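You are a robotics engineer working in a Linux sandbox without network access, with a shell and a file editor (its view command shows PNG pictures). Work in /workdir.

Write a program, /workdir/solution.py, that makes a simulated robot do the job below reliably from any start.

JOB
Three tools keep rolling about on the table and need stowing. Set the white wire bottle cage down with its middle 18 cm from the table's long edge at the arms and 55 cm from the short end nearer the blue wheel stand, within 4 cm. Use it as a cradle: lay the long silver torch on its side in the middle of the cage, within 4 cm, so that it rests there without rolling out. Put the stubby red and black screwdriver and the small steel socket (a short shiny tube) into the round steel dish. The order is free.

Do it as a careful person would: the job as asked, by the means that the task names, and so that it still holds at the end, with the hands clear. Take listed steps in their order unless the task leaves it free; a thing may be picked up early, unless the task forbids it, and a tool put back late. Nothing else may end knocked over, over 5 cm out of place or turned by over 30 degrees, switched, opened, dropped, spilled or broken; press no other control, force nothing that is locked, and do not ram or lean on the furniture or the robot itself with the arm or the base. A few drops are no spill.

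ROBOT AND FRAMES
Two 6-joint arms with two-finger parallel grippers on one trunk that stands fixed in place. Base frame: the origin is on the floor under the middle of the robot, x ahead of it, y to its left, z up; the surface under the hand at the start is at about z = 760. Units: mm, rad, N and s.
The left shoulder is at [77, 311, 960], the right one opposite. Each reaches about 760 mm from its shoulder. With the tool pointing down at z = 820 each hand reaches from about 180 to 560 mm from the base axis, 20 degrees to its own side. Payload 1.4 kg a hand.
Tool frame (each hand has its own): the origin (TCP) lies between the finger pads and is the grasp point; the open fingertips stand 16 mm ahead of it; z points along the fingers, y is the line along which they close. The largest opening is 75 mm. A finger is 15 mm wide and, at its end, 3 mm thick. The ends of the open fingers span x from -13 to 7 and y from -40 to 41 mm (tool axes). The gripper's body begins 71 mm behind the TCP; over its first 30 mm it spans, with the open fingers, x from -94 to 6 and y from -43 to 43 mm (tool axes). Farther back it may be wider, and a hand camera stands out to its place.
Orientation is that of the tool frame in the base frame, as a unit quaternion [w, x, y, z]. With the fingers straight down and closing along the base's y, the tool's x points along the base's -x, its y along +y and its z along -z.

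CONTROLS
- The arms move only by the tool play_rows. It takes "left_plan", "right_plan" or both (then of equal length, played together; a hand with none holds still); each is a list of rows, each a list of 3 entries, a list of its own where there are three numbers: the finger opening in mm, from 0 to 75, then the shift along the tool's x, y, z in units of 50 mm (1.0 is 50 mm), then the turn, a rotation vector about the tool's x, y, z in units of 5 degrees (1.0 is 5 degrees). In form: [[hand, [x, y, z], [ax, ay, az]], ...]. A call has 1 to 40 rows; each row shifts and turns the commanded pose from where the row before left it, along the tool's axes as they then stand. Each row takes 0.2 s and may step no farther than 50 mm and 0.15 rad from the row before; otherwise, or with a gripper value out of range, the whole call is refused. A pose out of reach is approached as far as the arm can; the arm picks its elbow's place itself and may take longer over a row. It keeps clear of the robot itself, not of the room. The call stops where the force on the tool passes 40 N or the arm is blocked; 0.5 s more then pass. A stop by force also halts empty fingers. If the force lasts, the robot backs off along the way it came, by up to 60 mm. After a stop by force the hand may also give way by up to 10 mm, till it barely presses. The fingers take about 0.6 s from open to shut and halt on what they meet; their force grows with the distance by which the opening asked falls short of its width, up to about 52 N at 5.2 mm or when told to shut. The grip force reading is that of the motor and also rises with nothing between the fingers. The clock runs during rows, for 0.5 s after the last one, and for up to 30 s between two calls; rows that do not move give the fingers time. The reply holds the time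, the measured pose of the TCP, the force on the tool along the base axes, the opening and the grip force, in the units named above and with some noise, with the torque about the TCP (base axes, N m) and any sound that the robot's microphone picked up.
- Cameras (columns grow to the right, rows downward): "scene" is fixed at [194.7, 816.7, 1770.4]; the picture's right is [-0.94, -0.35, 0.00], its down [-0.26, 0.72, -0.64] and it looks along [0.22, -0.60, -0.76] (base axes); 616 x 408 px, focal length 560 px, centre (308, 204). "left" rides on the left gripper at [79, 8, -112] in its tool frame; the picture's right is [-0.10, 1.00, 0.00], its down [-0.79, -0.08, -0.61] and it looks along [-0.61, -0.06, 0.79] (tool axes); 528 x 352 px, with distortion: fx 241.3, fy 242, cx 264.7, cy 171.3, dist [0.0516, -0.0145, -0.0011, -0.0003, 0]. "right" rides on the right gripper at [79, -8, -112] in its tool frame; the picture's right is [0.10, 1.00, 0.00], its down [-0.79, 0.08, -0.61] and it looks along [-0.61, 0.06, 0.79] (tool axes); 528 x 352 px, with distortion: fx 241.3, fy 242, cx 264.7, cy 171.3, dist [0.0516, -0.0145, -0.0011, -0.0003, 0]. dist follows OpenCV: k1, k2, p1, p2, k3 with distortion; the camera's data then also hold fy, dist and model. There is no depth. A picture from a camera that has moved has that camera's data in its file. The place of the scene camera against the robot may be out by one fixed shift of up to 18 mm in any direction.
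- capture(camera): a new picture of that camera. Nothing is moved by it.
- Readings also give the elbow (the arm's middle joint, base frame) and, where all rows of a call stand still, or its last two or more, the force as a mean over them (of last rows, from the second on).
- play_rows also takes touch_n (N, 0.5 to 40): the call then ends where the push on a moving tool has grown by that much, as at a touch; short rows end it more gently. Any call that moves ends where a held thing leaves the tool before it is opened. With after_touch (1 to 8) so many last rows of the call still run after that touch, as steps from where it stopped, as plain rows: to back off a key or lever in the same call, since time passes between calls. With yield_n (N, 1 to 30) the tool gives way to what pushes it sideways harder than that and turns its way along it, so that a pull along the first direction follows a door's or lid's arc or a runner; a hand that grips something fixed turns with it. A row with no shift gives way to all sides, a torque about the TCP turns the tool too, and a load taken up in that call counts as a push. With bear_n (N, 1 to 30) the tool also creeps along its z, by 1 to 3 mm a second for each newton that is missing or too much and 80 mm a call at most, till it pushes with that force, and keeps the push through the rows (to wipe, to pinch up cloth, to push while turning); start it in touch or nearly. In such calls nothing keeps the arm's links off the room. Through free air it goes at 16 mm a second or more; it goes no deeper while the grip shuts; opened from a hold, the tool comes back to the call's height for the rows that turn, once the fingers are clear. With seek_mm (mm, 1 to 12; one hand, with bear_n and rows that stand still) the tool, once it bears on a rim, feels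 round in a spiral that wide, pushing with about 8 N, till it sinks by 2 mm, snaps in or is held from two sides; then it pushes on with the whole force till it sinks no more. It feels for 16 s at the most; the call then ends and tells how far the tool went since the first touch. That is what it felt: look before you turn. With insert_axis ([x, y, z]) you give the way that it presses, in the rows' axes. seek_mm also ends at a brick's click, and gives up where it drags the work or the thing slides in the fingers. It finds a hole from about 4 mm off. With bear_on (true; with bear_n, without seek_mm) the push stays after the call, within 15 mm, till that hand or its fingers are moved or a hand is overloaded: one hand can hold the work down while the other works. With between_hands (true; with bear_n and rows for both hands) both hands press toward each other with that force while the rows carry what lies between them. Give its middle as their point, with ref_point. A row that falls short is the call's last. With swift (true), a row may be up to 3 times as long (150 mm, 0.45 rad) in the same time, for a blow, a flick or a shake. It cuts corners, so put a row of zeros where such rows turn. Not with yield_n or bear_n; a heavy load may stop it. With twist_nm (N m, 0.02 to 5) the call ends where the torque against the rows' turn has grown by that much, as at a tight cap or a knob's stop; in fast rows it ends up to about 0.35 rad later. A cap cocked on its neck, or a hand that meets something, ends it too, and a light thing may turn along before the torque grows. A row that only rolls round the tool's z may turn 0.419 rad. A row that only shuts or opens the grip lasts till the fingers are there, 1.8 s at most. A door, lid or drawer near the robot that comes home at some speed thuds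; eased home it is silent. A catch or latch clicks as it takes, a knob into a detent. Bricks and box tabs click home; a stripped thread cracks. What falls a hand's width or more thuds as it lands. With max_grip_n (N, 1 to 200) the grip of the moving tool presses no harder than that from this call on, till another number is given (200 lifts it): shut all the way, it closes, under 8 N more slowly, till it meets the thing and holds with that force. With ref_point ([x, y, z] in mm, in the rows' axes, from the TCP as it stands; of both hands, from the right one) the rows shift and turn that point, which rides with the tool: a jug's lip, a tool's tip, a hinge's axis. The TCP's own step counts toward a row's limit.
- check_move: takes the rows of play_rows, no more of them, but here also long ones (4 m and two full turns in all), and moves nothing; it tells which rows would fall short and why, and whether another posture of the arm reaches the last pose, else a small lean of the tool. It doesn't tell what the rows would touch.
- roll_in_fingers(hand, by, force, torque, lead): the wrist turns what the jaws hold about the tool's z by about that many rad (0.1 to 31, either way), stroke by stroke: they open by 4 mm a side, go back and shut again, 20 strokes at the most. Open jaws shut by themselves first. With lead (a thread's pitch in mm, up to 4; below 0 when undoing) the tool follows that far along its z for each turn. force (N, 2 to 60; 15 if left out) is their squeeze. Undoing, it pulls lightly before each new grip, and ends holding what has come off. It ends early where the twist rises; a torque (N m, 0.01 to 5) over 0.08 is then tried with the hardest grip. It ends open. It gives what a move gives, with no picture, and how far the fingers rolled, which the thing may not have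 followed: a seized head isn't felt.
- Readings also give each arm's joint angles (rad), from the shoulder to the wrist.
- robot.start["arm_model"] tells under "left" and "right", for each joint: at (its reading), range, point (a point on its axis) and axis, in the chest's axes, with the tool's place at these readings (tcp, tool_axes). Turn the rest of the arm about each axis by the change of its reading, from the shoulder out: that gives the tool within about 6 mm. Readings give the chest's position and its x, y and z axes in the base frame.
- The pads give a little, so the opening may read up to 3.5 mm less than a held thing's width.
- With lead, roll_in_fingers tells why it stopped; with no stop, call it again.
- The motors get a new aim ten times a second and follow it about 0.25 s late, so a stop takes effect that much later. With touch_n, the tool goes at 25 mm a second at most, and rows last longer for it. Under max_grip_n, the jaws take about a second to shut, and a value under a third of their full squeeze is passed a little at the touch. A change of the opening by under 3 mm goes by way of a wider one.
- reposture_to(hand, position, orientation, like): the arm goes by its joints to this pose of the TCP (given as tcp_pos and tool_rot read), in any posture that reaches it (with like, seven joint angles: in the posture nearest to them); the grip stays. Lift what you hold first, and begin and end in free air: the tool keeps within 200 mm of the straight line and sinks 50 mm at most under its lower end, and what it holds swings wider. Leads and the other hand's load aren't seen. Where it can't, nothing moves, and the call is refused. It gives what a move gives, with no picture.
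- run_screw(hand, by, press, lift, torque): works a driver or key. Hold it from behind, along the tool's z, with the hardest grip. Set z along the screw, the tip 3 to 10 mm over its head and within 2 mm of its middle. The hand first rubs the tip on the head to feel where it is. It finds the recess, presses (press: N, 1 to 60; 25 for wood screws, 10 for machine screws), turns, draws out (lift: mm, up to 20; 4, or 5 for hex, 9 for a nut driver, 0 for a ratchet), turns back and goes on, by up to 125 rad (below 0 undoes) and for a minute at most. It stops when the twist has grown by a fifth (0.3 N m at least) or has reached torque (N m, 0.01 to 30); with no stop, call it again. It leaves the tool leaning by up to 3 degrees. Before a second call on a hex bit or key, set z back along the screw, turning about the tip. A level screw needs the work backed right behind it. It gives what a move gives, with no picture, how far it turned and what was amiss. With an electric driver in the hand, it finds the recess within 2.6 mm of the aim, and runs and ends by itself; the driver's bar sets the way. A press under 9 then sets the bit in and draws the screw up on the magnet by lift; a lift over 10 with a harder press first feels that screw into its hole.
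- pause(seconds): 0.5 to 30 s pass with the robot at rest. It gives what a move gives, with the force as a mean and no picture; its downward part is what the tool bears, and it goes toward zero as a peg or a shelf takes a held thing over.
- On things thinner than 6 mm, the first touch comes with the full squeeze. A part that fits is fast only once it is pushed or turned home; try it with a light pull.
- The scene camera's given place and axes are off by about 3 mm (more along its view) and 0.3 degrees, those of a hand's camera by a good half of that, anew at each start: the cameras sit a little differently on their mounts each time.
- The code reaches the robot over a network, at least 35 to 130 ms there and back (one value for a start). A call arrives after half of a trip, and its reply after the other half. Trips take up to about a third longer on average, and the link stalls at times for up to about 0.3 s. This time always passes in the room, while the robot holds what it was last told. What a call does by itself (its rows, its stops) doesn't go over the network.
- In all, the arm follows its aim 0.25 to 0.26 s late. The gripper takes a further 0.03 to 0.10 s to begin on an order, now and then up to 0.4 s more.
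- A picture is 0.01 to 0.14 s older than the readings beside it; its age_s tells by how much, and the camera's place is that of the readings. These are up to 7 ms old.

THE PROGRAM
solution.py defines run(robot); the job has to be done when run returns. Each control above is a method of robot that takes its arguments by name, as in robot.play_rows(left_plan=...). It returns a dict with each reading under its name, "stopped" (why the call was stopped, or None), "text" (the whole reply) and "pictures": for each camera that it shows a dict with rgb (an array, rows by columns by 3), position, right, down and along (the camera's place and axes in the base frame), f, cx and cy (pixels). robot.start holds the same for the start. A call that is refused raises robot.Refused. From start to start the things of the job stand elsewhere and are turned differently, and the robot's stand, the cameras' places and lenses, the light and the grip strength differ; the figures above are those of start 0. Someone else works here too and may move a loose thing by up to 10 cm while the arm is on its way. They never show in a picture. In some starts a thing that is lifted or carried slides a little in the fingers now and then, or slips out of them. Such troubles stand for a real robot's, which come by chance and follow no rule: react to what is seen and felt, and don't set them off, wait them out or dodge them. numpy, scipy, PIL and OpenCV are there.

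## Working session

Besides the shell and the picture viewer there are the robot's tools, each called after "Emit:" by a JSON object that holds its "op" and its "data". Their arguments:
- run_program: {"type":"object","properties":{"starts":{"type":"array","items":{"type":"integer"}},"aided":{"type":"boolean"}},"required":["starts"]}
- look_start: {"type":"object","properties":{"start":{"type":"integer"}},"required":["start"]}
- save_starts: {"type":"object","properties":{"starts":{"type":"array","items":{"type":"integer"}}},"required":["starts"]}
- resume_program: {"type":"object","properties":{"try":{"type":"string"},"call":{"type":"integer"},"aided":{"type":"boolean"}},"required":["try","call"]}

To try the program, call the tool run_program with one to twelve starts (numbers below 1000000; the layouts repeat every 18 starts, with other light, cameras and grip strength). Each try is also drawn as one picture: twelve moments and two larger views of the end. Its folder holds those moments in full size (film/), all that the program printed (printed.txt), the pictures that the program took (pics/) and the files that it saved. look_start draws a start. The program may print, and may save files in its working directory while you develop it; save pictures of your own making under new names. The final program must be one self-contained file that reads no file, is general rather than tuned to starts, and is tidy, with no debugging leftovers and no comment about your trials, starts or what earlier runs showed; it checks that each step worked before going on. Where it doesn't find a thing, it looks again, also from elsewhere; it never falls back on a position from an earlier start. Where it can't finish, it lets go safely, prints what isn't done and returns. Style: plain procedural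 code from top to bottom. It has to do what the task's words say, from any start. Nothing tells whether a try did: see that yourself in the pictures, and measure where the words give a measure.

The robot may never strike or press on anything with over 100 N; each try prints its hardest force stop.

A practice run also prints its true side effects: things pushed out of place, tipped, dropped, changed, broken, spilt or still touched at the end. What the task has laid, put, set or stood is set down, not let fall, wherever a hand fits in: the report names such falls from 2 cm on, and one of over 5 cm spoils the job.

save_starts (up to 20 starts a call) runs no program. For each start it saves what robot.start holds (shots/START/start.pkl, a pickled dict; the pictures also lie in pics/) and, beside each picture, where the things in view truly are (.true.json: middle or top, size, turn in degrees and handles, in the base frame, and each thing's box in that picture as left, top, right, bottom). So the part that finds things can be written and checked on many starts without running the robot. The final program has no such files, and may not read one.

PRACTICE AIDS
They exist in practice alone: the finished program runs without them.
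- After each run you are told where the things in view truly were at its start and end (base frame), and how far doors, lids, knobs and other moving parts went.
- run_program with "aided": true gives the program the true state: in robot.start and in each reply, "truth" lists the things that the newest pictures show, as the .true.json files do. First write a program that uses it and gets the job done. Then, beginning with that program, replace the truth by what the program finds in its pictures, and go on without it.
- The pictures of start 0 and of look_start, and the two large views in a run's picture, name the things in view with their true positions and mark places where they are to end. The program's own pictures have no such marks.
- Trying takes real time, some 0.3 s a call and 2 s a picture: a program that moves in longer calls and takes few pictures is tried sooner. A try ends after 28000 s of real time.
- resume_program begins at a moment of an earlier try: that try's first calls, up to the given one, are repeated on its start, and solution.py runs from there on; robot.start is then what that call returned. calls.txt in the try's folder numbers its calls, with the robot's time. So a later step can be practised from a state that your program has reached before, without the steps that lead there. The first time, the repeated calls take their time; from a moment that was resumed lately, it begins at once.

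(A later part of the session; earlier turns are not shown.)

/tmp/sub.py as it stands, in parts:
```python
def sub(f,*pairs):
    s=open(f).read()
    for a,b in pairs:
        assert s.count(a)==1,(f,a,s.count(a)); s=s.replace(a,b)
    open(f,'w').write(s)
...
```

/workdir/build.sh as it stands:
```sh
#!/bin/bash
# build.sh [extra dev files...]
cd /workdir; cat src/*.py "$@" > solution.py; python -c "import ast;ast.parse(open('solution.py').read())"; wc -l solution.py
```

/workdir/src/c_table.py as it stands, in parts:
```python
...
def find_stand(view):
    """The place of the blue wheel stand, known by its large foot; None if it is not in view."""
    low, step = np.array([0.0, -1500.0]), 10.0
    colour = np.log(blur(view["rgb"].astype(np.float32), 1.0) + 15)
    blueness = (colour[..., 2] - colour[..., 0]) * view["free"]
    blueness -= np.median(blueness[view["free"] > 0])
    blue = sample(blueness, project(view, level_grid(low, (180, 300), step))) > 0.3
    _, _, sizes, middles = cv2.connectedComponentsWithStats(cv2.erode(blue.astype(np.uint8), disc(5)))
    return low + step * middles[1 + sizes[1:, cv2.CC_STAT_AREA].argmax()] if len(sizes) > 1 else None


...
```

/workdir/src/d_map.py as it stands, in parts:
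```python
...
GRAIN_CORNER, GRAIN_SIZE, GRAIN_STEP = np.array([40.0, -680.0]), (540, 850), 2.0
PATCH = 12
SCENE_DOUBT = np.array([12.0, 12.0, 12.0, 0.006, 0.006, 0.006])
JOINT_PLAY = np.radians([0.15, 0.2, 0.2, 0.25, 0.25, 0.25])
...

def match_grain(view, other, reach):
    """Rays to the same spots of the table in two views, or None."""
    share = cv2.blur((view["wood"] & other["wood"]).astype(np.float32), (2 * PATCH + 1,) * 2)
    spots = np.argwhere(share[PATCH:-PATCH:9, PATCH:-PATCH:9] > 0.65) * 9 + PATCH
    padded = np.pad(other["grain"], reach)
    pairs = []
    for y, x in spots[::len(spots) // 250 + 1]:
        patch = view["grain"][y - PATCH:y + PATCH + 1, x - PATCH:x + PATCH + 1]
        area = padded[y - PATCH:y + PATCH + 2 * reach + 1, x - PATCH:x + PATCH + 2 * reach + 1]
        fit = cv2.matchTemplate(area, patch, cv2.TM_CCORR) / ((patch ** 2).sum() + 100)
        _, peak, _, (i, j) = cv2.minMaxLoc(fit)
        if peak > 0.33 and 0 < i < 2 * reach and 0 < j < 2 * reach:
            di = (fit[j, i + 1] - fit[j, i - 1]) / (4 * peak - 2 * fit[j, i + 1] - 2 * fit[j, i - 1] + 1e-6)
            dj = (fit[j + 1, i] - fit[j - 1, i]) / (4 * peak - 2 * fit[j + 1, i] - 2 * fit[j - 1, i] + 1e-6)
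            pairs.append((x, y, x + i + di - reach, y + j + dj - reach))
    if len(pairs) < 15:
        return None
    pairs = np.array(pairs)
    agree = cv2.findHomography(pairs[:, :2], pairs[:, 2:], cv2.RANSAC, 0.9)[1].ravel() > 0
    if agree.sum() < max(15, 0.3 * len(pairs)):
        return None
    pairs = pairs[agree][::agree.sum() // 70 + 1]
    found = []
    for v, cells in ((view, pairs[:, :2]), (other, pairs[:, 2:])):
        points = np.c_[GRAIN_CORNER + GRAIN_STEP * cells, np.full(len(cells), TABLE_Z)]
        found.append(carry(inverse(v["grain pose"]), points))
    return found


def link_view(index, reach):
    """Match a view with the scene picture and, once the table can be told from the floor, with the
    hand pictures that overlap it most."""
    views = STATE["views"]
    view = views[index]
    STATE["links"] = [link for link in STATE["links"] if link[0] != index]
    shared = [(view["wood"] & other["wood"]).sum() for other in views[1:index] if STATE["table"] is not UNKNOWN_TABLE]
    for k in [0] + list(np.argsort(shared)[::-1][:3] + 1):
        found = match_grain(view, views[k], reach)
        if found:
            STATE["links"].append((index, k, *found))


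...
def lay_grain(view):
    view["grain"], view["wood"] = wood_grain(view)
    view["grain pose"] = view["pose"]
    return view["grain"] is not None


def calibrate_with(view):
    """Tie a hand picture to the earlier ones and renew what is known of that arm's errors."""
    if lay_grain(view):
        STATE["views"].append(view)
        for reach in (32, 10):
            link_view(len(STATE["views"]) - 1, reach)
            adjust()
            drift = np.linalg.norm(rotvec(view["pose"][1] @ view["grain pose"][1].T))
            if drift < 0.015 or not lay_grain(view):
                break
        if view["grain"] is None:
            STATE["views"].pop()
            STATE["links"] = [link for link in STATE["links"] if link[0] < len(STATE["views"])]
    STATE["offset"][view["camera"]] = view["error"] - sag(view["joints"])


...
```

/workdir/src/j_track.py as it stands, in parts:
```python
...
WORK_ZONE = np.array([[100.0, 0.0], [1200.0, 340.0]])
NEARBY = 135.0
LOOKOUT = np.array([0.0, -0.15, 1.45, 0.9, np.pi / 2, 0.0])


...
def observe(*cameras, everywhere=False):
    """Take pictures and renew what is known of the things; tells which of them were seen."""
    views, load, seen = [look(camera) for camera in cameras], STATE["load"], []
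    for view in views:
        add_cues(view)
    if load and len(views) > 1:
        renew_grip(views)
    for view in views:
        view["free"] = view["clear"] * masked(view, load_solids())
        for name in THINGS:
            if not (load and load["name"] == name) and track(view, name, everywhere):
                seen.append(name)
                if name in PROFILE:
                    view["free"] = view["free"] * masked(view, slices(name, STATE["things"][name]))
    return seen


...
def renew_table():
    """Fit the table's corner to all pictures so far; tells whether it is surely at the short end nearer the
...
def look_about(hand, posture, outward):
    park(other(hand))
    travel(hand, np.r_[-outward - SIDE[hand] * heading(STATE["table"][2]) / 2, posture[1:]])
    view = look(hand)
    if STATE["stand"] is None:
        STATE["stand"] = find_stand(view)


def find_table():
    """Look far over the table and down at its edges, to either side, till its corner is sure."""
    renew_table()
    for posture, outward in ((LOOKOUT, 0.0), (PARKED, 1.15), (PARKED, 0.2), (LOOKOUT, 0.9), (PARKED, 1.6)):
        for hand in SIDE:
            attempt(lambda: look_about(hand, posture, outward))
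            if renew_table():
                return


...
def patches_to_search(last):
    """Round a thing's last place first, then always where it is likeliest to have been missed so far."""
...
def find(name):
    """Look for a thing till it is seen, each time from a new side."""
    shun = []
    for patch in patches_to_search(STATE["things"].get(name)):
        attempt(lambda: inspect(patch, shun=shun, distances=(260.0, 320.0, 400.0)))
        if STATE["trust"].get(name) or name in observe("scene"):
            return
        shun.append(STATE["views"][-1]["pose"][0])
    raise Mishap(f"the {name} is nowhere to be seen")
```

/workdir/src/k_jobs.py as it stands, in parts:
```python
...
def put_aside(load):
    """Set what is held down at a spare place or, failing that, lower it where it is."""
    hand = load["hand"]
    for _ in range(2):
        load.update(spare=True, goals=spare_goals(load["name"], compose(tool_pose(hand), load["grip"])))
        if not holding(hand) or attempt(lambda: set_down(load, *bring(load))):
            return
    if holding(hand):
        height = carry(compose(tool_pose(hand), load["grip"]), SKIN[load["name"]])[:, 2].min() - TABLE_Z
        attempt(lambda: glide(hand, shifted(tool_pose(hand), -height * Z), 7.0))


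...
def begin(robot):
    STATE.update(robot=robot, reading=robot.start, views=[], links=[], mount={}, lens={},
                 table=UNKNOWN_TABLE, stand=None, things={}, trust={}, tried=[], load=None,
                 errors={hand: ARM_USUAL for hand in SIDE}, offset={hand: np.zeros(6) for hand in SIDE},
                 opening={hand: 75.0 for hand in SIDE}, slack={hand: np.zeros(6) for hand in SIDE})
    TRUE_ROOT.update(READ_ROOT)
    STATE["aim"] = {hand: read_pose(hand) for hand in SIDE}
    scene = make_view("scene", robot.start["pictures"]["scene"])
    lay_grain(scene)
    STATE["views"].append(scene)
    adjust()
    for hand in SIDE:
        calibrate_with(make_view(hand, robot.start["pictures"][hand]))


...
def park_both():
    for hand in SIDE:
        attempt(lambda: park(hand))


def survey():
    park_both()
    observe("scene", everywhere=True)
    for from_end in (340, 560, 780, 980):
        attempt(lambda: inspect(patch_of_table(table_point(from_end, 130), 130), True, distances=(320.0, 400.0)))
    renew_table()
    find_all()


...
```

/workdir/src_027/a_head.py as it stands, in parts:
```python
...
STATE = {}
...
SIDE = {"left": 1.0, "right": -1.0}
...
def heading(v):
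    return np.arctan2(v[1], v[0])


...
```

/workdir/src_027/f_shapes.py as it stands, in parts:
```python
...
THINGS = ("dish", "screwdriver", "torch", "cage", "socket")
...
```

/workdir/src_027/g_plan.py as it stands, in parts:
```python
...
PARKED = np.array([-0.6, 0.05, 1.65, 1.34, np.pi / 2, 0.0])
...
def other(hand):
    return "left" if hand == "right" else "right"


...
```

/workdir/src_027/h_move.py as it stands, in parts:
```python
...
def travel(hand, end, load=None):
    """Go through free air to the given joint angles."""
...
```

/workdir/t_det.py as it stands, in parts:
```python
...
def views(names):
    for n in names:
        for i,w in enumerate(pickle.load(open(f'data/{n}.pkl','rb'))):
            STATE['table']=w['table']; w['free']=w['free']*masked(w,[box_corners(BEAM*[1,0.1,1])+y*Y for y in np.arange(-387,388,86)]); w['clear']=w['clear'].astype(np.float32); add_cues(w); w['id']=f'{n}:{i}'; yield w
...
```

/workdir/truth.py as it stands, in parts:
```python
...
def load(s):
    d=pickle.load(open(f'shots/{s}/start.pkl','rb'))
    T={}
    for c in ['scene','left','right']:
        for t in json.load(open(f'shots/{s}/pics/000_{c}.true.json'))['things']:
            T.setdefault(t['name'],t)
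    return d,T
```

View /workdir/v/a.png

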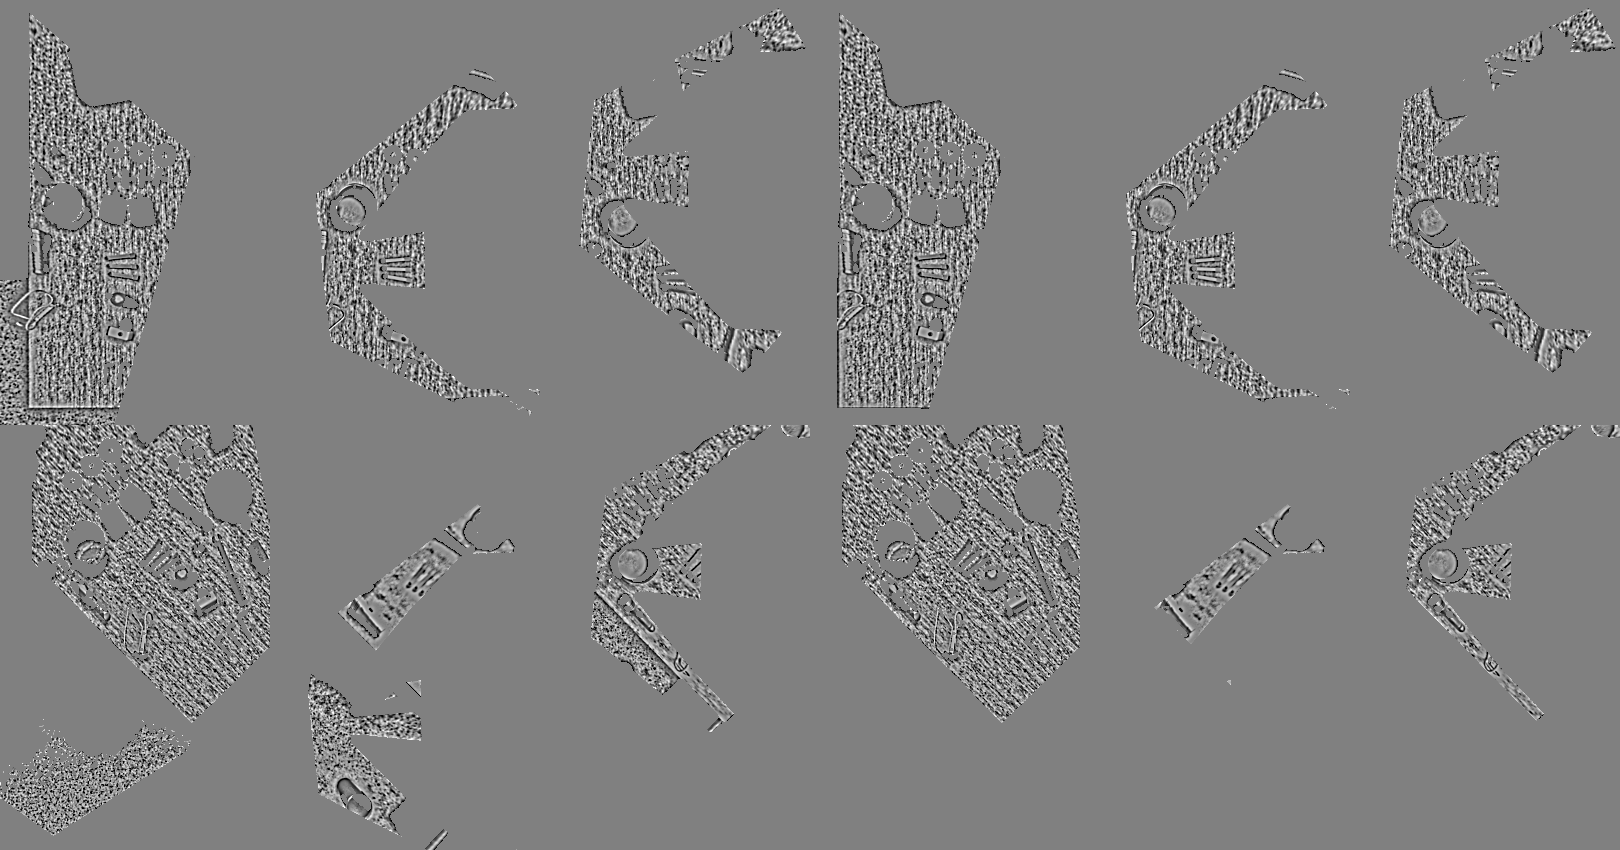

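```bash
cd /workdir && export OMP_NUM_THREADS=1 && cat > /tmp/e.py <<'E'
import sys; sys.path.insert(0,'/workdir')
from sub import *
sub('src/d_map.py',
("PATCH = 12\n","PATCH, REACH = 12, 32\n"),
("def match_grain(view, other, reach):","def match_grain(view, other):"),
('np.pad(other["grain"], reach)','np.pad(other["grain"], REACH)'),
("padded[y - PATCH:y + PATCH + 2 * reach + 1, x - PATCH:x + PATCH + 2 * reach + 1]","padded[y - PATCH:y + PATCH + 2 * REACH + 1, x - PATCH:x + PATCH + 2 * REACH + 1]"),
("0 < i < 2 * reach and 0 < j < 2 * reach","0 < i < 2 * REACH and 0 < j < 2 * REACH"),
("x + i + di - reach, y + j + dj - reach","x + i + di - REACH, y + j + dj - REACH"),
("def link_view(index, reach):","def link_view(index):"),
("match_grain(view, views[k], reach)","match_grain(view, views[k])"),
("""        for reach in (32, 10):
            link_view(len(STATE["views"]) - 1, reach)""","""        for _ in range(2):
            link_view(len(STATE["views"]) - 1)"""))
sub('src/c_table.py',("step))) > 0.3","step))) > 0.22"))
sub('src/j_track.py',
("""    travel(hand, np.r_[-outward - SIDE[hand] * heading(STATE["table"][2]) / 2, posture[1:]])
""","""    swing = np.clip(outward + SIDE[hand] * heading(STATE["table"][2]) / 2, -1.15, 1.15)
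    travel(hand, np.r_[-swing, posture[1:]])
"""),
("((LOOKOUT, 0.0), (PARKED, 1.15), (PARKED, 0.2), (LOOKOUT, 0.9), (PARKED, 1.6))","((LOOKOUT, 0.0), (PARKED, 0.85), (PARKED, 0.2), (LOOKOUT, 0.8), (PARKED, 1.5))"))
E
python /tmp/e.py; cat t_table4.py
```

```text
"""table finder and calibration on the first captures of logged runs (up to the first PICK)"""
from t_step import *
runs=[r for r in sorted(os.listdir('runs')) if r>='018' and os.path.exists(f'runs/{r}/log.pkl') and r[:3] not in('022',)][int(sys.argv[1])::int(sys.argv[2])]
G=find_corners.__globals__; R=[]
for r in runs:
    L=pickle.load(open(f'runs/{r}/log.pkl','rb')); s=int(r.split('start')[1]); tb=table_of(s); begin(Replay(L[0][1])); goal=lambda c:c[0]+550*c[1]+180*c[2]
    err=lambda: -1 if STATE['table'] is UNKNOWN_TABLE else np.linalg.norm(goal(STATE['table'])-goal(tb))
    scene=[STATE['views'][0]]; G['look']=lambda c:scene[0]; renew_table(); row=[s,err()]; n=0
    for e in L:
        if e[0]=='note' and 'PICK' in e[1]: break
        if e[0]!='capture': continue
        STATE['reading']=e[3]; v=make_view(e[1],e[2]['pictures'][e[1]])
        if e[1] in SIDE:
            calibrate_with(v); n+=1
            if n==1: STATE['stand']=find_stand(v)
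        else:
            scene[0]=v
            if n==1 and len(row)==2: row+=[renew_table(),err()]
        if n>=5 and e[1]=='scene': break
    row+=[renew_table(),err()]; c=STATE['table']; d=goal(c)-goal(tb); row+=[d@tb[1],d@tb[2],(STATE['stand']-c[0])@c[1] if STATE['stand'] is not None else -1]
    cs=find_corners(tied_views()+scene); R.append(row+[len(cs),cs[0][1] if cs else 0]); 
    if len(R[-1])!=11: print(r,R.pop())
np.save(f'/tmp/tab{sys.argv[1]}.npy',np.array(R,float))
```

```bash
cd /workdir && export OMP_NUM_THREADS=1 && cat > /tmp/e.py <<'E'
import sys; sys.path.insert(0,'/workdir')
from sub import *
sub('src/j_track.py',
('''    """Look for a thing till it is seen, each time from a new side."""
    shun = []
    for patch in patches_to_search(STATE["things"].get(name)):
''','''    """Look for a thing till it is seen, each time from a new side. After too many searches in vain it is given up."""
    shun = []
    STATE["searches"][name] += 1
    for patch in patches_to_search(STATE["things"].get(name)) if STATE["searches"][name] <= MOST_SEARCHES else []:
'''),
("NEARBY = 135.0\n","NEARBY = 135.0\nMOST_SEARCHES = 3\n"),
("""                seen.append(name)
""","""                seen.append(name)
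                STATE["searches"][name] = 0
"""),
('''            if renew_table():
                return
''','''            if renew_table():
                return
'''))
sub('src/k_jobs.py',
("things={}, trust={}, tried=[], load=None,","things={}, trust={}, searches=dict.fromkeys(THINGS, 0), tried=[], load=None,"),
("""def survey():
    park_both()
""","""def survey():
    lay_grain(STATE["views"][0])
    park_both()
"""))
E
python /tmp/e.py; (python t_table4.py 0 2 & python t_table4.py 1 2; wait); python - <<'E'
import numpy as np
np.set_printoptions(precision=1,suppress=True,linewidth=170)
R=np.vstack([np.load(f'/tmp/tab{k}.npy') for k in (0,1)]); print('s err0 sure1 err1 sure2 err2 du dn stand ncorners length'); print(R[np.argsort(-R[:,5])[:8]]); print(np.percentile(R,[0,5,50,95,100],axis=0)); print(len(R),R[:,2].sum(),R[:,4].sum())
E
```

```text
s err0 sure1 err1 sure2 err2 du dn stand ncorners length
[[ 208.     2.4    0.     2.5    1.     6.9   -6.9    0.6  511.6    1.  1024. ]
 [ 100.     2.6    1.     2.8    1.     6.7   -6.4    2.   508.3    1.  1448. ]
 [ 213.     5.7    1.     5.6    1.     5.7    4.     4.   439.2    1.  1376. ]
 [ 217.    10.2    0.    10.6    0.     5.3    3.6    4.   445.6    1.   752. ]
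 [ 103.     4.1    1.     4.2    1.     4.9    4.9    0.6  288.3    1.  1776. ]
 [ 207.     3.7    1.     2.5    1.     4.6    4.4    1.2  430.6    1.   928. ]
 [ 204.     2.     1.     2.     1.     4.5    4.     2.   432.6    1.  1560. ]
 [ 102.     5.7    1.     5.7    1.     4.1    3.3    2.5  441.8    1.  1344. ]]
[[   0.    -1.     0.     0.     0.     0.    -6.9   -1.9  288.3    1.   752. ]
 [   6.     0.1    0.     0.4    0.     0.7   -3.4   -0.6  404.9    1.   848. ]
 [ 116.     2.1    1.     2.5    1.     2.1    0.4    1.1  437.8    1.  1440. ]
 [ 214.5    7.4    1.     5.5    1.     5.5    4.     2.7  446.8    1.  1804. ]
 [ 217.    10.2    1.    10.6    1.     6.9    4.9    4.   511.6    1.  1816. ]]
51 45.0 47.0
```

```bash
cd /workdir && ./build.sh devsrc/log.py && cat devsrc/log.py
```

```text
1987 solution.py


import pickle, time, traceback, copy
LOG, NOTES = [], []
_run, _observe, _renew, _choose_pick, _choose_place, _close_in = run, observe, renew_grip, choose_pick, choose_place, close_in
_NAMES = {'cage': 'bottle cage', 'torch': 'torch', 'screwdriver': 'stubby screwdriver', 'socket': '13 mm socket', 'dish': 'steel parts dish'}
def note(*a):
    LOG.append(("note", " ".join(str(x) for x in a)))
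    open("notes.txt", "a").write("%d t=%.0f " % (len(LOG) - 1, STATE["reading"]["t"]) + LOG[-1][1] + "\n")
def _err(name, pose):
    t = {t["name"]: t for t in STATE.get("truth") or []}.get(_NAMES[name])
    if not t: return ""
    c = carry(pose, {"cage": 34 * Z, "dish": 21 * Z}.get(name, 0 * Z)); up = pose[1][2, 0 if name == "socket" else 2]
    tilt = np.degrees(np.arcsin(abs(pose[1][2, 0])) if name in ("torch", "screwdriver") else np.arccos(min(abs(up), 1)))
    return " e%s y%.0f tilt %.0f/%.0f" % ((c - t["centre"]).round().astype(int), 0 if is_round(name, pose) else (np.degrees(heading(pose[1][:, 0])) - t["yaw"] + 180) % 360 - 180, tilt, t["tilt"])
def observe(*cameras, everywhere=False):
    t0 = time.process_time(); before = dict(STATE["things"]); seen = _observe(*cameras, everywhere=everywhere)
    note("see", "+".join(cameras), "%.0fs" % (time.process_time() - t0), *["| %s %.2f%s%s" % (n[:4], STATE["trust"][n], _err(n, STATE["things"][n]), " MOVED %.0f %s" % (pose_gap(before[n], STATE["things"][n])[0], STATE["things"][n][0].round()) if n in before and pose_gap(before[n], STATE["things"][n])[0] > 10 else "") for n in THINGS if n in seen],
         "| lost", [n for n in THINGS if not STATE["trust"].get(n)])
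    return seen
def renew_grip(view):
    load = STATE["load"]; old = load["grip"]; r = _renew(view); tool = tool_pose(load["hand"])
    note("  grip", load["name"], "tcp moved", (inverse(load["grip"])[0] - inverse(old)[0]).round(), "rot", np.degrees(rotvec(load["grip"][1] @ old[1].T)).round(), _err(load["name"], compose(tool, load["grip"])), "gap", finger_gap(load["hand"]))
    return r
def _lean(t): return round(np.degrees(np.arccos(-t[1][2, 2]))), round(np.degrees(np.arcsin(t[1][2, 1])))
def choose_pick(name, aside):
    p = _choose_pick(name, aside); note("PICK", name, p["hand"], "at", inverse(p["grip"])[0].round(), "lean", _lean(p["tool"]), "cost %.1f" % p["cost"], "open", p["opening"], "SPARE" * p["spare"], "DRAG" * p["drag"]); return p
def choose_place(pick, like):
    t, o = _choose_place(pick, like); note("PLACE", t[0].round(), "lean", _lean(t), "open", o, "SPARE" * pick["spare"]); return t, o
def close_in(hand, tool):
    r = _close_in(hand, tool); note("close_in short %.1f" % r, (tool_pose(hand)[0] - tool[0]).round(1), "F", STATE["reading"][hand + "_contact_force"]); return r
class Mishap(Exception):
    def __init__(self, text):
        super().__init__(text); note("MISHAP", text)
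class _Spy:
    def __init__(self, robot):
        self.robot, self.start, self.Refused = robot, robot.start, robot.Refused
    def capture(self, **kw):
        r = self.robot.capture(**kw)
        STATE["truth"] = (STATE.get("truth") or []) * (LOG[-1][0] == "capture") + (r.get("truth") or [])
        LOG.append(("capture", kw["camera"], dict(r), {k: v for k, v in STATE["reading"].items() if k not in ("pictures", "truth")},
                    STATE["load"] and {k: v for k, v in STATE["load"].items() if k != "goals"}, dict(STATE["things"]), dict(STATE["trust"])))
        return r
    def __getattr__(self, name):
        def call(**kw):
            r = getattr(self.robot, name)(**kw)
            LOG.append((name, kw, {k: v for k, v in r.items() if k != "pictures"}))
            if r.get("stopped"): note("STOP", r["stopped"])
            return r
        return call
def run(robot):
    np.set_printoptions(precision=1, suppress=True, linewidth=170)
    LOG.append(("start", dict(robot.start)))
    try:
        _run(_Spy(robot))
    except Exception:
        print(traceback.format_exc()[-330:])
    finally:
        pickle.dump(LOG, open("log.pkl", "wb"))
```

Emit:
{"op": "run_program", "data": {"starts": [217,312,218,219,220,221]}}

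```text
start 217: the program ran to its end; ended at 349 s after 200 calls; force stops 0; side effects: none; picture: runs/031_start217/film.png
truly, at the start (base frame, mm): bottle cage middle [761.0, 208.0, 794.0], turned -124.0 degrees; table front strip top [569.0, 53.0, 760.0], turned -135.0 degrees; torch middle [495.0, 71.0, 782.0], turned -135.0 degrees; stubby screwdriver middle [344.0, -52.0, 776.0], turned 17.0 degrees; parts dish top [480.0, -134.0, 774.0], turned -143.0 degrees; 13 mm socket middle [267.0, -128.0, 774.0], turned -23.0 degrees; steel parts dish middle [480.0, -134.0, 781.0], turned -143.0 degrees; worn brake pad middle [483.0, -331.0, 765.0], turned -145.0 degrees; left pedal spindle middle [542.0, -294.0, 772.0], turned to -0.0 degrees (shut 0.0, open 360.0); left pedal middle [573.0, -247.0, 772.0], turned -123.0 degrees; 16-tooth sprocket middle [403.0, -417.0, 761.0], turned -135.0 degrees; new brake pad middle [524.0, -374.0, 765.0], turned -136.0 degrees; right pedal spindle middle [613.0, -352.0, 772.0], turned to -0.0 degrees (shut 0.0, open 360.0); worn brake pad middle [569.0, -421.0, 765.0], turned -127.0 degrees; 18-tooth sprocket middle [477.0, -477.0, 761.0], turned -115.0 degrees
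truly, at the end (base frame, mm): bottle cage middle [619.0, 16.0, 794.0], turned -169.0 degrees; table front strip top [569.0, 53.0, 760.0], turned -135.0 degrees; torch middle [589.0, 11.0, 784.0], turned -169.0 degrees; stubby screwdriver middle [486.0, -147.0, 790.0], turned 0.0 degrees; 13 mm socket middle [487.0, -107.0, 788.0], turned -26.0 degrees; jockey wheel middle [211.0, -530.0, 767.0], turned -115.0 degrees; 16-tooth sprocket middle [403.0, -417.0, 761.0], turned -135.0 degrees; jockey wheel middle [256.0, -584.0, 767.0], turned -135.0 degrees; derailleur clamp band middle [168.0, -591.0, 790.0], turned to 0.0 degrees (shut 0.0, open 100.0); gear tray middle [178.0, -587.0, 777.0], turned 125.0 degrees; derailleur cage middle [114.0, -624.0, 806.0], slid to -0.0 (shut 0.0, open 12.0); front derailleur middle [149.0, -610.0, 782.0], turned -135.0 degrees; 18-tooth sprocket middle [477.0, -477.0, 761.0], turned -115.0 degrees; derailleur cable arm middle [184.0, -690.0, 802.0], turned to -0.0 degrees (shut 0.0, open 25.0); worn brake pad middle [483.0, -331.0, 765.0], turned -145.0 degrees; new brake pad middle [524.0, -374.0, 765.0], turned -136.0 degrees
truly, parts that move: left pedal spindle turns from 0 (shut) to 360 (open) degrees: -0 at the start, -0 to -0 on the way, -0 at the end; right pedal spindle turns from 0 (shut) to 360 (open) degrees: -0 at the start, -0 to -0 on the way, -0 at the end; derailleur clamp band turns from 0 (shut) to 100 (open) degrees: 0 at the start, 0 to 0 on the way, 0 at the end; derailleur cage slides from 0 (shut) to 12 (open) mm: -0 at the start, -0 to -0 on the way, -0 at the end; derailleur cable arm turns from 0 (shut) to 25 (open) degrees: -0 at the start, -0 to -0 on the way, -0 at the end; kickstand foot slides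 from 0 (shut) to 40 (open) mm: 0 at the start, 0 to 0 on the way, 0 at the end; kickstand lock collar turns from 0 (shut) to 180 (open) degrees: -0 at the start, -0 to -0 on the way, -0 at the end; bell lever turns from 0 (shut) to 20 (open) degrees: -0 at the start, -0 to -0 on the way, -0 at the end

start 312: the program ran to its end; ended at 769 s after 298 calls; force stops 0; side effects: torch on the floor; torch was dropped, not set down; picture: runs/031_start312/film.png
truly, at the start (base frame, mm): bottle cage middle [415.0, 433.0, 794.0], turned 84.0 degrees; table front strip top [315.0, 340.0, 760.0], turned -90.0 degrees; torch middle [213.0, 343.0, 782.0], turned 95.0 degrees; stubby screwdriver middle [226.0, 149.0, 776.0], turned -97.0 degrees; parts dish top [397.0, 131.0, 774.0], turned 89.0 degrees; 13 mm socket middle [299.0, -91.0, 774.0], turned 130.0 degrees; jockey wheel middle [474.0, -326.0, 767.0], turned -70.0 degrees; derailleur clamp band middle [486.0, -399.0, 790.0], turned to 0.0 degrees (shut 0.0, open 100.0); gear tray middle [491.0, -390.0, 777.0], turned 170.0 degrees; front derailleur middle [486.0, -426.0, 782.0], turned -90.0 degrees; jockey wheel middle [544.0, -332.0, 767.0], turned -90.0 degrees; derailleur cage middle [472.0, -460.0, 806.0], slid to -0.0 (shut 0.0, open 12.0); 16-tooth sprocket middle [530.0, -110.0, 761.0], turned -90.0 degrees; 18-tooth sprocket middle [625.0, -100.0, 761.0], turned -70.0 degrees; bell lever middle [526.0, 468.0, 777.0], turned to -0.0 degrees (shut 0.0, open 20.0); steel parts dish middle [397.0, 131.0, 781.0], turned 89.0 degrees
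truly, at the end (base frame, mm): bottle cage middle [386.0, 348.0, 794.0], turned 79.0 degrees; table front strip top [315.0, 340.0, 760.0], turned -90.0 degrees; stubby screwdriver middle [382.0, 128.0, 790.0], turned -100.0 degrees; parts dish top [397.0, 131.0, 774.0], turned 89.0 degrees; 13 mm socket middle [420.0, 114.0, 788.0], turned 149.0 degrees; derailleur cage middle [472.0, -460.0, 806.0], slid to -0.0 (shut 0.0, open 12.0); derailleur clamp band middle [486.0, -399.0, 790.0], turned to 0.0 degrees (shut 0.0, open 100.0); front derailleur middle [486.0, -426.0, 782.0], turned -90.0 degrees; gear tray middle [491.0, -390.0, 777.0], turned 170.0 degrees; saddle middle [479.0, -620.0, 793.0], turned -167.0 degrees; jockey wheel middle [474.0, -326.0, 767.0], turned -70.0 degrees; bell lever middle [526.0, 468.0, 777.0], turned to -0.0 degrees (shut 0.0, open 20.0); bicycle bell middle [574.0, 485.0, 782.0], turned -70.0 degrees; jockey wheel middle [544.0, -332.0, 767.0], turned -90.0 degrees; tyre lever middle [560.0, 385.0, 764.0], turned 8.0 degrees; tyre lever middle [554.0, 349.0, 764.0], turned 1.0 degrees
truly, parts that move: derailleur clamp band turns from 0 (shut) to 100 (open) degrees: 0 at the start, 0 to 0 on the way, 0 at the end; derailleur cage slides from 0 (shut) to 12 (open) mm: -0 at the start, -0 to -0 on the way, -0 at the end; bell lever turns from 0 (shut) to 20 (open) degrees: -0 at the start, -0 to -0 on the way, -0 at the end; lamp key slides from 0 (shut) to 2 (open) mm: -0 at the start, -0 to -0 on the way, -0 at the end; derailleur cable arm turns from 0 (shut) to 25 (open) degrees: -0 at the start, -0 to -0 on the way, -0 at the end; left pedal spindle turns from 0 (shut) to 360 (open) degrees: -0 at the start, -0 to -0 on the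 way, -0 at the end; right pedal spindle turns from 0 (shut) to 360 (open) degrees: -0 at the start, -0 to -0 on the way, -0 at the end; kickstand foot slides from 0 (shut) to 40 (open) mm: 0 at the start, 0 to 0 on the way, 0 at the end
Trouble: the torch slipped out.
Trouble: the torch is nowhere to be seen.
Trouble: the torch is nowhere to be seen.
Trouble: the torch is nowhere to be seen.
Trouble: the torch is nowhere to be seen.
Trouble: the torch is nowhere to be seen.
Trouble: the torch is nowhere to be seen.
Trouble: the torch is nowhere to be seen.
Not done: the torch is not seen in its place.

start 218: the program ran to its end; ended at 299 s after 148 calls; force stops 0; side effects: none; picture: runs/031_start218/film.png
truly, at the start (base frame, mm): bottle cage middle [466.0, 554.0, 794.0], turned -118.0 degrees; table front strip top [365.0, 340.0, 760.0], turned -90.0 degrees; torch middle [286.0, 286.0, 782.0], turned 79.0 degrees; stubby screwdriver middle [265.0, 125.0, 776.0], turned -105.0 degrees; parts dish top [426.0, 118.0, 774.0], turned 174.0 degrees; 13 mm socket middle [271.0, -96.0, 774.0], turned 122.0 degrees; jockey wheel middle [524.0, -326.0, 767.0], turned -70.0 degrees; derailleur clamp band middle [536.0, -399.0, 790.0], turned to 0.0 degrees (shut 0.0, open 100.0); gear tray middle [541.0, -390.0, 777.0], turned 170.0 degrees; derailleur cage middle [522.0, -460.0, 806.0], slid to -0.0 (shut 0.0, open 12.0); front derailleur middle [536.0, -426.0, 782.0], turned -90.0 degrees; jockey wheel middle [594.0, -332.0, 767.0], turned -90.0 degrees; derailleur cable arm middle [618.0, -458.0, 802.0], turned to -0.0 degrees (shut 0.0, open 25.0); 16-tooth sprocket middle [580.0, -110.0, 761.0], turned -90.0 degrees; saddle middle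 [529.0, -620.0, 793.0], turned -167.0 degrees; 18-tooth sprocket middle [675.0, -100.0, 761.0], turned -70.0 degrees
truly, at the end (base frame, mm): bottle cage middle [420.0, 348.0, 794.0], turned 132.0 degrees; table front strip top [365.0, 340.0, 760.0], turned -90.0 degrees; torch middle [403.0, 364.0, 787.0], turned 130.0 degrees; stubby screwdriver middle [413.0, 117.0, 790.0], turned -101.0 degrees; parts dish top [426.0, 118.0, 774.0], turned 174.0 degrees; 13 mm socket middle [450.0, 103.0, 788.0], turned -176.0 degrees; derailleur cage middle [522.0, -460.0, 806.0], slid to -0.0 (shut 0.0, open 12.0); derailleur clamp band middle [536.0, -399.0, 790.0], turned to 0.0 degrees (shut 0.0, open 100.0); front derailleur middle [536.0, -426.0, 782.0], turned -90.0 degrees; saddle middle [529.0, -620.0, 793.0], turned -167.0 degrees; gear tray middle [541.0, -390.0, 777.0], turned 170.0 degrees; jockey wheel middle [524.0, -326.0, 767.0], turned -70.0 degrees; bell lever middle [576.0, 468.0, 777.0], turned to -0.0 degrees (shut 0.0, open 20.0); derailleur cable arm middle [618.0, -458.0, 802.0], turned to -0.0 degrees (shut 0.0, open 25.0); bicycle bell middle [624.0, 485.0, 782.0], turned -70.0 degrees; jockey wheel middle [594.0, -332.0, 767.0], turned -90.0 degrees
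truly, parts that move: derailleur clamp band turns from 0 (shut) to 100 (open) degrees: 0 at the start, 0 to 0 on the way, 0 at the end; derailleur cage slides from 0 (shut) to 12 (open) mm: -0 at the start, -0 to -0 on the way, -0 at the end; derailleur cable arm turns from 0 (shut) to 25 (open) degrees: -0 at the start, -0 to -0 on the way, -0 at the end; bell lever turns from 0 (shut) to 20 (open) degrees: -0 at the start, -0 to -0 on the way, -0 at the end; lamp key slides from 0 (shut) to 2 (open) mm: -0 at the start, -0 to -0 on the way, -0 at the end; left pedal spindle turns from 0 (shut) to 360 (open) degrees: -0 at the start, -0 to -0 on the way, -0 at the end; right pedal spindle turns from 0 (shut) to 360 (open) degrees: -0 at the start, -0 to -0 on the way, -0 at the end

start 219: the program ran to its end; ended at 426 s after 224 calls; force stops 0; side effects: none; picture: runs/031_start219/film.png
truly, at the start (base frame, mm): bottle cage middle [696.0, 94.0, 794.0], turned 40.0 degrees; table front strip top [534.0, 18.0, 760.0], turned -135.0 degrees; torch middle [424.0, 33.0, 782.0], turned 62.0 degrees; stubby screwdriver middle [317.0, -71.0, 776.0], turned -42.0 degrees; parts dish top [453.0, -158.0, 774.0], turned 27.0 degrees; 13 mm socket middle [271.0, -337.0, 774.0], turned -178.0 degrees; steel parts dish middle [453.0, -158.0, 781.0], turned 27.0 degrees; worn brake pad middle [448.0, -367.0, 765.0], turned -145.0 degrees; left pedal spindle middle [507.0, -330.0, 772.0], turned to -0.0 degrees (shut 0.0, open 360.0); left pedal middle [537.0, -283.0, 772.0], turned -123.0 degrees; 16-tooth sprocket middle [368.0, -453.0, 761.0], turned -135.0 degrees; new brake pad middle [488.0, -410.0, 765.0], turned -136.0 degrees
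truly, at the end (base frame, mm): bottle cage middle [584.0, -12.0, 794.0], turned 84.0 degrees; table front strip top [534.0, 18.0, 760.0], turned -135.0 degrees; torch middle [585.0, 12.0, 787.0], turned 83.0 degrees; stubby screwdriver middle [464.0, -152.0, 790.0], turned -40.0 degrees; parts dish top [453.0, -158.0, 774.0], turned 27.0 degrees; 13 mm socket middle [446.0, -186.0, 788.0], turned -167.0 degrees; 16-tooth sprocket middle [368.0, -453.0, 761.0], turned -135.0 degrees; jockey wheel middle [176.0, -566.0, 767.0], turned -115.0 degrees; jockey wheel middle [221.0, -620.0, 767.0], turned -135.0 degrees; derailleur clamp band middle [132.0, -626.0, 790.0], turned to 0.0 degrees (shut 0.0, open 100.0); 18-tooth sprocket middle [442.0, -513.0, 761.0], turned -115.0 degrees; worn brake pad middle [448.0, -367.0, 765.0], turned -145.0 degrees; gear tray middle [142.0, -623.0, 777.0], turned 125.0 degrees; new brake pad middle [488.0, -410.0, 765.0], turned -136.0 degrees; front derailleur middle [113.0, -645.0, 782.0], turned -135.0 degrees; derailleur cage middle [79.0, -659.0, 806.0], slid to -0.0 (shut 0.0, open 12.0)
truly, parts that move: left pedal spindle turns from 0 (shut) to 360 (open) degrees: -0 at the start, -0 to -0 on the way, -0 at the end; derailleur clamp band turns from 0 (shut) to 100 (open) degrees: 0 at the start, 0 to 0 on the way, 0 at the end; derailleur cage slides from 0 (shut) to 12 (open) mm: -0 at the start, -0 to -0 on the way, -0 at the end; derailleur cable arm turns from 0 (shut) to 25 (open) degrees: -0 at the start, -0 to -0 on the way, -0 at the end; bell lever turns from 0 (shut) to 20 (open) degrees: -0 at the start, -0 to -0 on the way, -0 at the end; right pedal spindle turns from 0 (shut) to 360 (open) degrees: -0 at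 the start, -0 to -0 on the way, -0 at the end; lamp key slides from 0 (shut) to 2 (open) mm: -0 at the start, -0 to -0 on the way, -0 at the end

start 220: the program ran to its end; ended at 546 s after 296 calls; force stops 0; side effects: none; picture: runs/031_start220/film.png
truly, at the start (base frame, mm): bottle cage middle [612.0, 167.0, 794.0], turned -59.0 degrees; table front strip top [534.0, 18.0, 760.0], turned -135.0 degrees; torch middle [472.0, 68.0, 782.0], turned 39.0 degrees; stubby screwdriver middle [306.0, -206.0, 776.0], turned -50.0 degrees; parts dish top [443.0, -150.0, 774.0], turned 138.0 degrees; 13 mm socket middle [383.0, -278.0, 774.0], turned 147.0 degrees; steel parts dish middle [443.0, -150.0, 781.0], turned 138.0 degrees; worn brake pad middle [448.0, -367.0, 765.0], turned -145.0 degrees; left pedal middle [537.0, -283.0, 772.0], turned -123.0 degrees; left pedal spindle middle [507.0, -330.0, 772.0], turned to -0.0 degrees (shut 0.0, open 360.0); new brake pad middle [489.0, -409.0, 765.0], turned -136.0 degrees; 16-tooth sprocket middle [368.0, -452.0, 761.0], turned -135.0 degrees; right pedal spindle middle [578.0, -387.0, 772.0], turned to -0.0 degrees (shut 0.0, open 360.0); right pedal middle [622.0, -353.0, 772.0], turned -143.0 degrees; worn brake pad middle [533.0, -456.0, 765.0], turned -127.0 degrees; tyre lever middle [679.0, -167.0, 764.0], turned -51.0 degrees
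truly, at the end (base frame, mm): bottle cage middle [579.0, -21.0, 794.0], turned 83.0 degrees; table front strip top [534.0, 18.0, 760.0], turned -135.0 degrees; torch middle [582.0, 5.0, 787.0], turned 84.0 degrees; stubby screwdriver middle [434.0, -163.0, 790.0], turned -60.0 degrees; parts dish top [443.0, -150.0, 774.0], turned 138.0 degrees; 13 mm socket middle [470.0, -150.0, 788.0], turned 128.0 degrees; 16-tooth sprocket middle [368.0, -452.0, 761.0], turned -135.0 degrees; jockey wheel middle [176.0, -565.0, 767.0], turned -115.0 degrees; 18-tooth sprocket middle [442.0, -513.0, 761.0], turned -115.0 degrees; jockey wheel middle [221.0, -620.0, 767.0], turned -135.0 degrees; worn brake pad middle [448.0, -367.0, 765.0], turned -145.0 degrees; derailleur clamp band middle [133.0, -626.0, 790.0], turned to 0.0 degrees (shut 0.0, open 100.0); new brake pad middle [489.0, -409.0, 765.0], turned -136.0 degrees; gear tray middle [142.0, -623.0, 777.0], turned 125.0 degrees; worn brake pad middle [533.0, -456.0, 765.0], turned -127.0 degrees; left pedal spindle middle [507.0, -330.0, 772.0], turned to -0.0 degrees (shut 0.0, open 360.0)
truly, parts that move: left pedal spindle turns from 0 (shut) to 360 (open) degrees: -0 at the start, -0 to -0 on the way, -0 at the end; right pedal spindle turns from 0 (shut) to 360 (open) degrees: -0 at the start, -0 to -0 on the way, -0 at the end; derailleur clamp band turns from 0 (shut) to 100 (open) degrees: 0 at the start, 0 to 0 on the way, 0 at the end; bell lever turns from 0 (shut) to 20 (open) degrees: -0 at the start, -0 to -0 on the way, -0 at the end; lamp key slides from 0 (shut) to 2 (open) mm: -0 at the start, -0 to -0 on the way, -0 at the end; derailleur cage slides from 0 (shut) to 12 (open) mm: -0 at the start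, -0 to -0 on the way, -0 at the end

start 221: the program ran to its end; ended at 335 s after 170 calls; force stops 0; side effects: none; picture: runs/031_start221/film.png
truly, at the start (base frame, mm): bottle cage middle [615.0, 172.0, 794.0], turned -126.0 degrees; table front strip top [499.0, 53.0, 760.0], turned -135.0 degrees; torch middle [421.0, 84.0, 782.0], turned 55.0 degrees; stubby screwdriver middle [266.0, -55.0, 776.0], turned 103.0 degrees; parts dish top [409.0, -139.0, 774.0], turned -40.0 degrees; 13 mm socket middle [192.0, -102.0, 774.0], turned -104.0 degrees; steel parts dish middle [409.0, -139.0, 781.0], turned -40.0 degrees; worn brake pad middle [412.0, -331.0, 765.0], turned -145.0 degrees; left pedal middle [502.0, -247.0, 772.0], turned -123.0 degrees; left pedal spindle middle [472.0, -294.0, 772.0], turned to -0.0 degrees (shut 0.0, open 360.0); new brake pad middle [453.0, -374.0, 765.0], turned -136.0 degrees; 16-tooth sprocket middle [332.0, -417.0, 761.0], turned -135.0 degrees; tyre lever middle [643.0, -132.0, 764.0], turned -51.0 degrees; right pedal spindle middle [542.0, -352.0, 772.0], turned to -0.0 degrees (shut 0.0, open 360.0)
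truly, at the end (base frame, mm): bottle cage middle [549.0, 20.0, 794.0], turned 96.0 degrees; table front strip top [499.0, 53.0, 760.0], turned -135.0 degrees; torch middle [546.0, 45.0, 786.0], turned 95.0 degrees; stubby screwdriver middle [394.0, -138.0, 790.0], turned 102.0 degrees; parts dish top [409.0, -139.0, 774.0], turned -40.0 degrees; 13 mm socket middle [438.0, -142.0, 788.0], turned -121.0 degrees; 16-tooth sprocket middle [332.0, -417.0, 761.0], turned -135.0 degrees; 18-tooth sprocket middle [407.0, -477.0, 761.0], turned -115.0 degrees; jockey wheel middle [185.0, -584.0, 767.0], turned -135.0 degrees; worn brake pad middle [412.0, -331.0, 765.0], turned -145.0 degrees; new brake pad middle [453.0, -374.0, 765.0], turned -136.0 degrees; worn brake pad middle [498.0, -421.0, 765.0], turned -127.0 degrees; gear tray middle [107.0, -587.0, 777.0], turned 125.0 degrees; 21-tooth sprocket middle [481.0, -537.0, 761.0], turned -95.0 degrees; left pedal spindle middle [472.0, -294.0, 772.0], turned to -0.0 degrees (shut 0.0, open 360.0); new brake pad middle [538.0, -464.0, 765.0], turned -118.0 degrees
truly, parts that move: left pedal spindle turns from 0 (shut) to 360 (open) degrees: -0 at the start, -0 to -0 on the way, -0 at the end; right pedal spindle turns from 0 (shut) to 360 (open) degrees: -0 at the start, -0 to -0 on the way, -0 at the end; bell lever turns from 0 (shut) to 20 (open) degrees: -0 at the start, -0 to -0 on the way, -0 at the end; lamp key slides from 0 (shut) to 2 (open) mm: -0 at the start, -0 to -0 on the way, -0 at the end; derailleur clamp band turns from 0 (shut) to 100 (open) degrees: 0 at the start, 0 to 0 on the way, 0 at the end
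```

```bash
cd /workdir; cat notes.sh; cut -c1-200 runs/031_start312/notes.txt | grep -n -A22 -m1 "PICK torch"; echo; for s in 217 218 219 220 221; do echo == $s; grep -E "PICK|MISHAP|STOP|MOVED" runs/031_start$s/notes.txt | cut -c1-170; done
```

```text
#!/bin/bash
# notes.sh RUN [grep pattern]
cut -c1-250 runs/$1/notes.txt | sed 's/| lost \[\]//; s/ tilt 0\/0//g; s/ y-\?0 / /g; s/\. / /g; s/  */ /g; s/\[ /[/g' | grep -E "${2:-.}"
42:185 t=235 PICK torch left at [67. -3.  7.] lean (24, 24) cost 3.3 open 54.0  
43-188 t=251 see left 0s | torc 0.48 | lost []
44-193 t=254 see left 0s | torc 0.49 | lost []
45-197 t=258 close_in short 0.8 [ 0.  -0.2 -0.7] F [2.7, 0.9, -1.9]
46-201 t=261 STOP stopped in row 4 (left hand): the held thing left the tool; the commanded pose is now the measured one
47-202 t=263 MISHAP the torch slipped out
48-209 t=270 see left 2s | lost ['torch', 'cage']
49-212 t=274 see left 1s | cage 0.72 | lost ['torch']
50-215 t=277 see left 2s | cage 0.67 | lost ['torch']
51-217 t=277 see scene 3s | dish 0.69 | scre 0.63 | cage 0.57 | sock 0.57 | lost ['torch']
52-220 t=285 see left 2s | cage 0.51 | lost ['torch']
53-222 t=285 see scene 4s | dish 0.68 | scre 0.62 | cage 0.47 | sock 0.57 | lost ['torch']
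54-225 t=294 see left 3s | dish 0.70 | scre 0.64 | cage 0.46 | sock 0.52 | lost ['torch']
55-227 t=294 see scene 4s | dish 0.69 | scre 0.63 | cage 0.44 | sock 0.54 | lost ['torch']
56-230 t=305 see left 1s | lost ['torch']
57-232 t=305 see scene 3s | dish 0.68 | scre 0.62 | cage 0.46 | sock 0.55 | lost ['torch']
58-236 t=323 see right 3s | dish 0.71 | scre 0.68 | cage 0.52 | sock 0.60 | lost ['torch']
59-238 t=323 see scene 3s | dish 0.69 | scre 0.65 | cage 0.50 | sock 0.58 | lost ['torch']
60-242 t=345 see left 1s | lost ['torch']
61-244 t=345 see scene 3s | dish 0.69 | scre 0.63 | cage 0.47 | sock 0.57 | lost ['torch']
62-248 t=361 see right 1s | lost ['torch']
63-250 t=361 see scene 2s | cage 0.48 | lost ['torch']
64-254 t=372 see left 2s | dish 0.66 | scre 0.69 | cage 0.51 | sock 0.57 | lost ['torch']

== 217
57 t=113 PICK screwdriver right at [-26.  -0.   5.] lean (0, 0) cost 0.0 open 64.0  
104 t=167 PICK socket right at [ 7. -1.  0.] lean (10, 0) cost 0.1 open 48.0  
146 t=211 PICK cage left at [ 60. -37.  58.] lean (45, -23) cost 2.8 open 35.0  
194 t=265 PICK torch right at [76. -0.  2.] lean (30, 0) cost 0.6 open 74.0  
== 218
23 t=62 PICK screwdriver left at [-26.  -0.   5.] lean (0, 0) cost 0.0 open 64.0  
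64 t=119 PICK socket left at [ 7.  1. -0.] lean (10, 0) cost 0.1 open 48.0  
109 t=162 PICK cage left at [60. 37. 58.] lean (5, -5) cost 0.9 open 35.0  
153 t=220 PICK torch left at [65.  2.  8.] lean (16, -12) cost 1.2 open 63.0  
== 219
23 t=66 PICK screwdriver right at [-26.  -0.   5.] lean (0, 0) cost 0.0 open 64.0  
70 t=122 PICK socket right at [ 7. -1.  0.] lean (10, 0) cost 0.1 open 48.0  
83 t=145 see right 3s | sock 0.57 MOVED 81 [ 330. -280.  774.] | lost []
84 t=145 PICK socket right at [ 7. -1.  0.] lean (10, 0) cost 0.1 open 48.0  
130 t=192 PICK cage left at [-53.  39.  45.] lean (33, -15) cost 1.7 open 35.0  
175 t=250 PICK cage right at [-72.   0.  33.] lean (30, -4) cost 1.0 open 35.0  
186 t=287 PICK cage right at [-53.  39.  45.] lean (25, -15) cost 1.5 open 35.0  
230 t=334 PICK torch left at [75.  0.  2.] lean (0, 0) cost 0.3 open 74.0  
== 220
23 t=69 PICK screwdriver right at [-26.  -0.   5.] lean (0, 0) cost 0.0 open 64.0  
30 t=89 see right 1s | dish 0.65 | scre 0.79 MOVED 57 [ 258. -172.  774.] | lost []
34 t=94 PICK screwdriver right at [-26.  -0.   5.] lean (10, 0) cost 0.1 open 64.0  
78 t=137 PICK socket right at [ 7. -1.  1.] lean (10, 0) cost 0.1 open 48.0  
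121 t=185 PICK cage left at [-72.   0.  33.] lean (30, 4) cost 0.7 open 35.0  
172 t=242 PICK cage right at [-72.   0.  33.] lean (30, 4) cost 0.7 open 35.0  
223 t=310 PICK cage left at [-72.   0.  33.] lean (30, -4) cost 0.8 open 35.0  
275 t=382 PICK cage right at [-53.  39.  45.] lean (25, -15) cost 1.5 open 35.0  
321 t=448 PICK torch left at [75.  0.  2.] lean (12, -12) cost 0.6 open 74.0  
== 221
31 t=92 PICK screwdriver right at [-26.   0.   5.] lean (0, 0) cost 0.0 open 64.0  
75 t=145 PICK socket right at [ 7. -0.  0.] lean (0, 0) cost 2.0 open 48.0  
116 t=186 PICK cage left at [ 60. -37.  58.] lean (30, 5) cost 1.3 open 35.0  
172 t=256 PICK torch left at [75.  0.  2.] lean (10, 0) cost 0.4 open 74.0  
```

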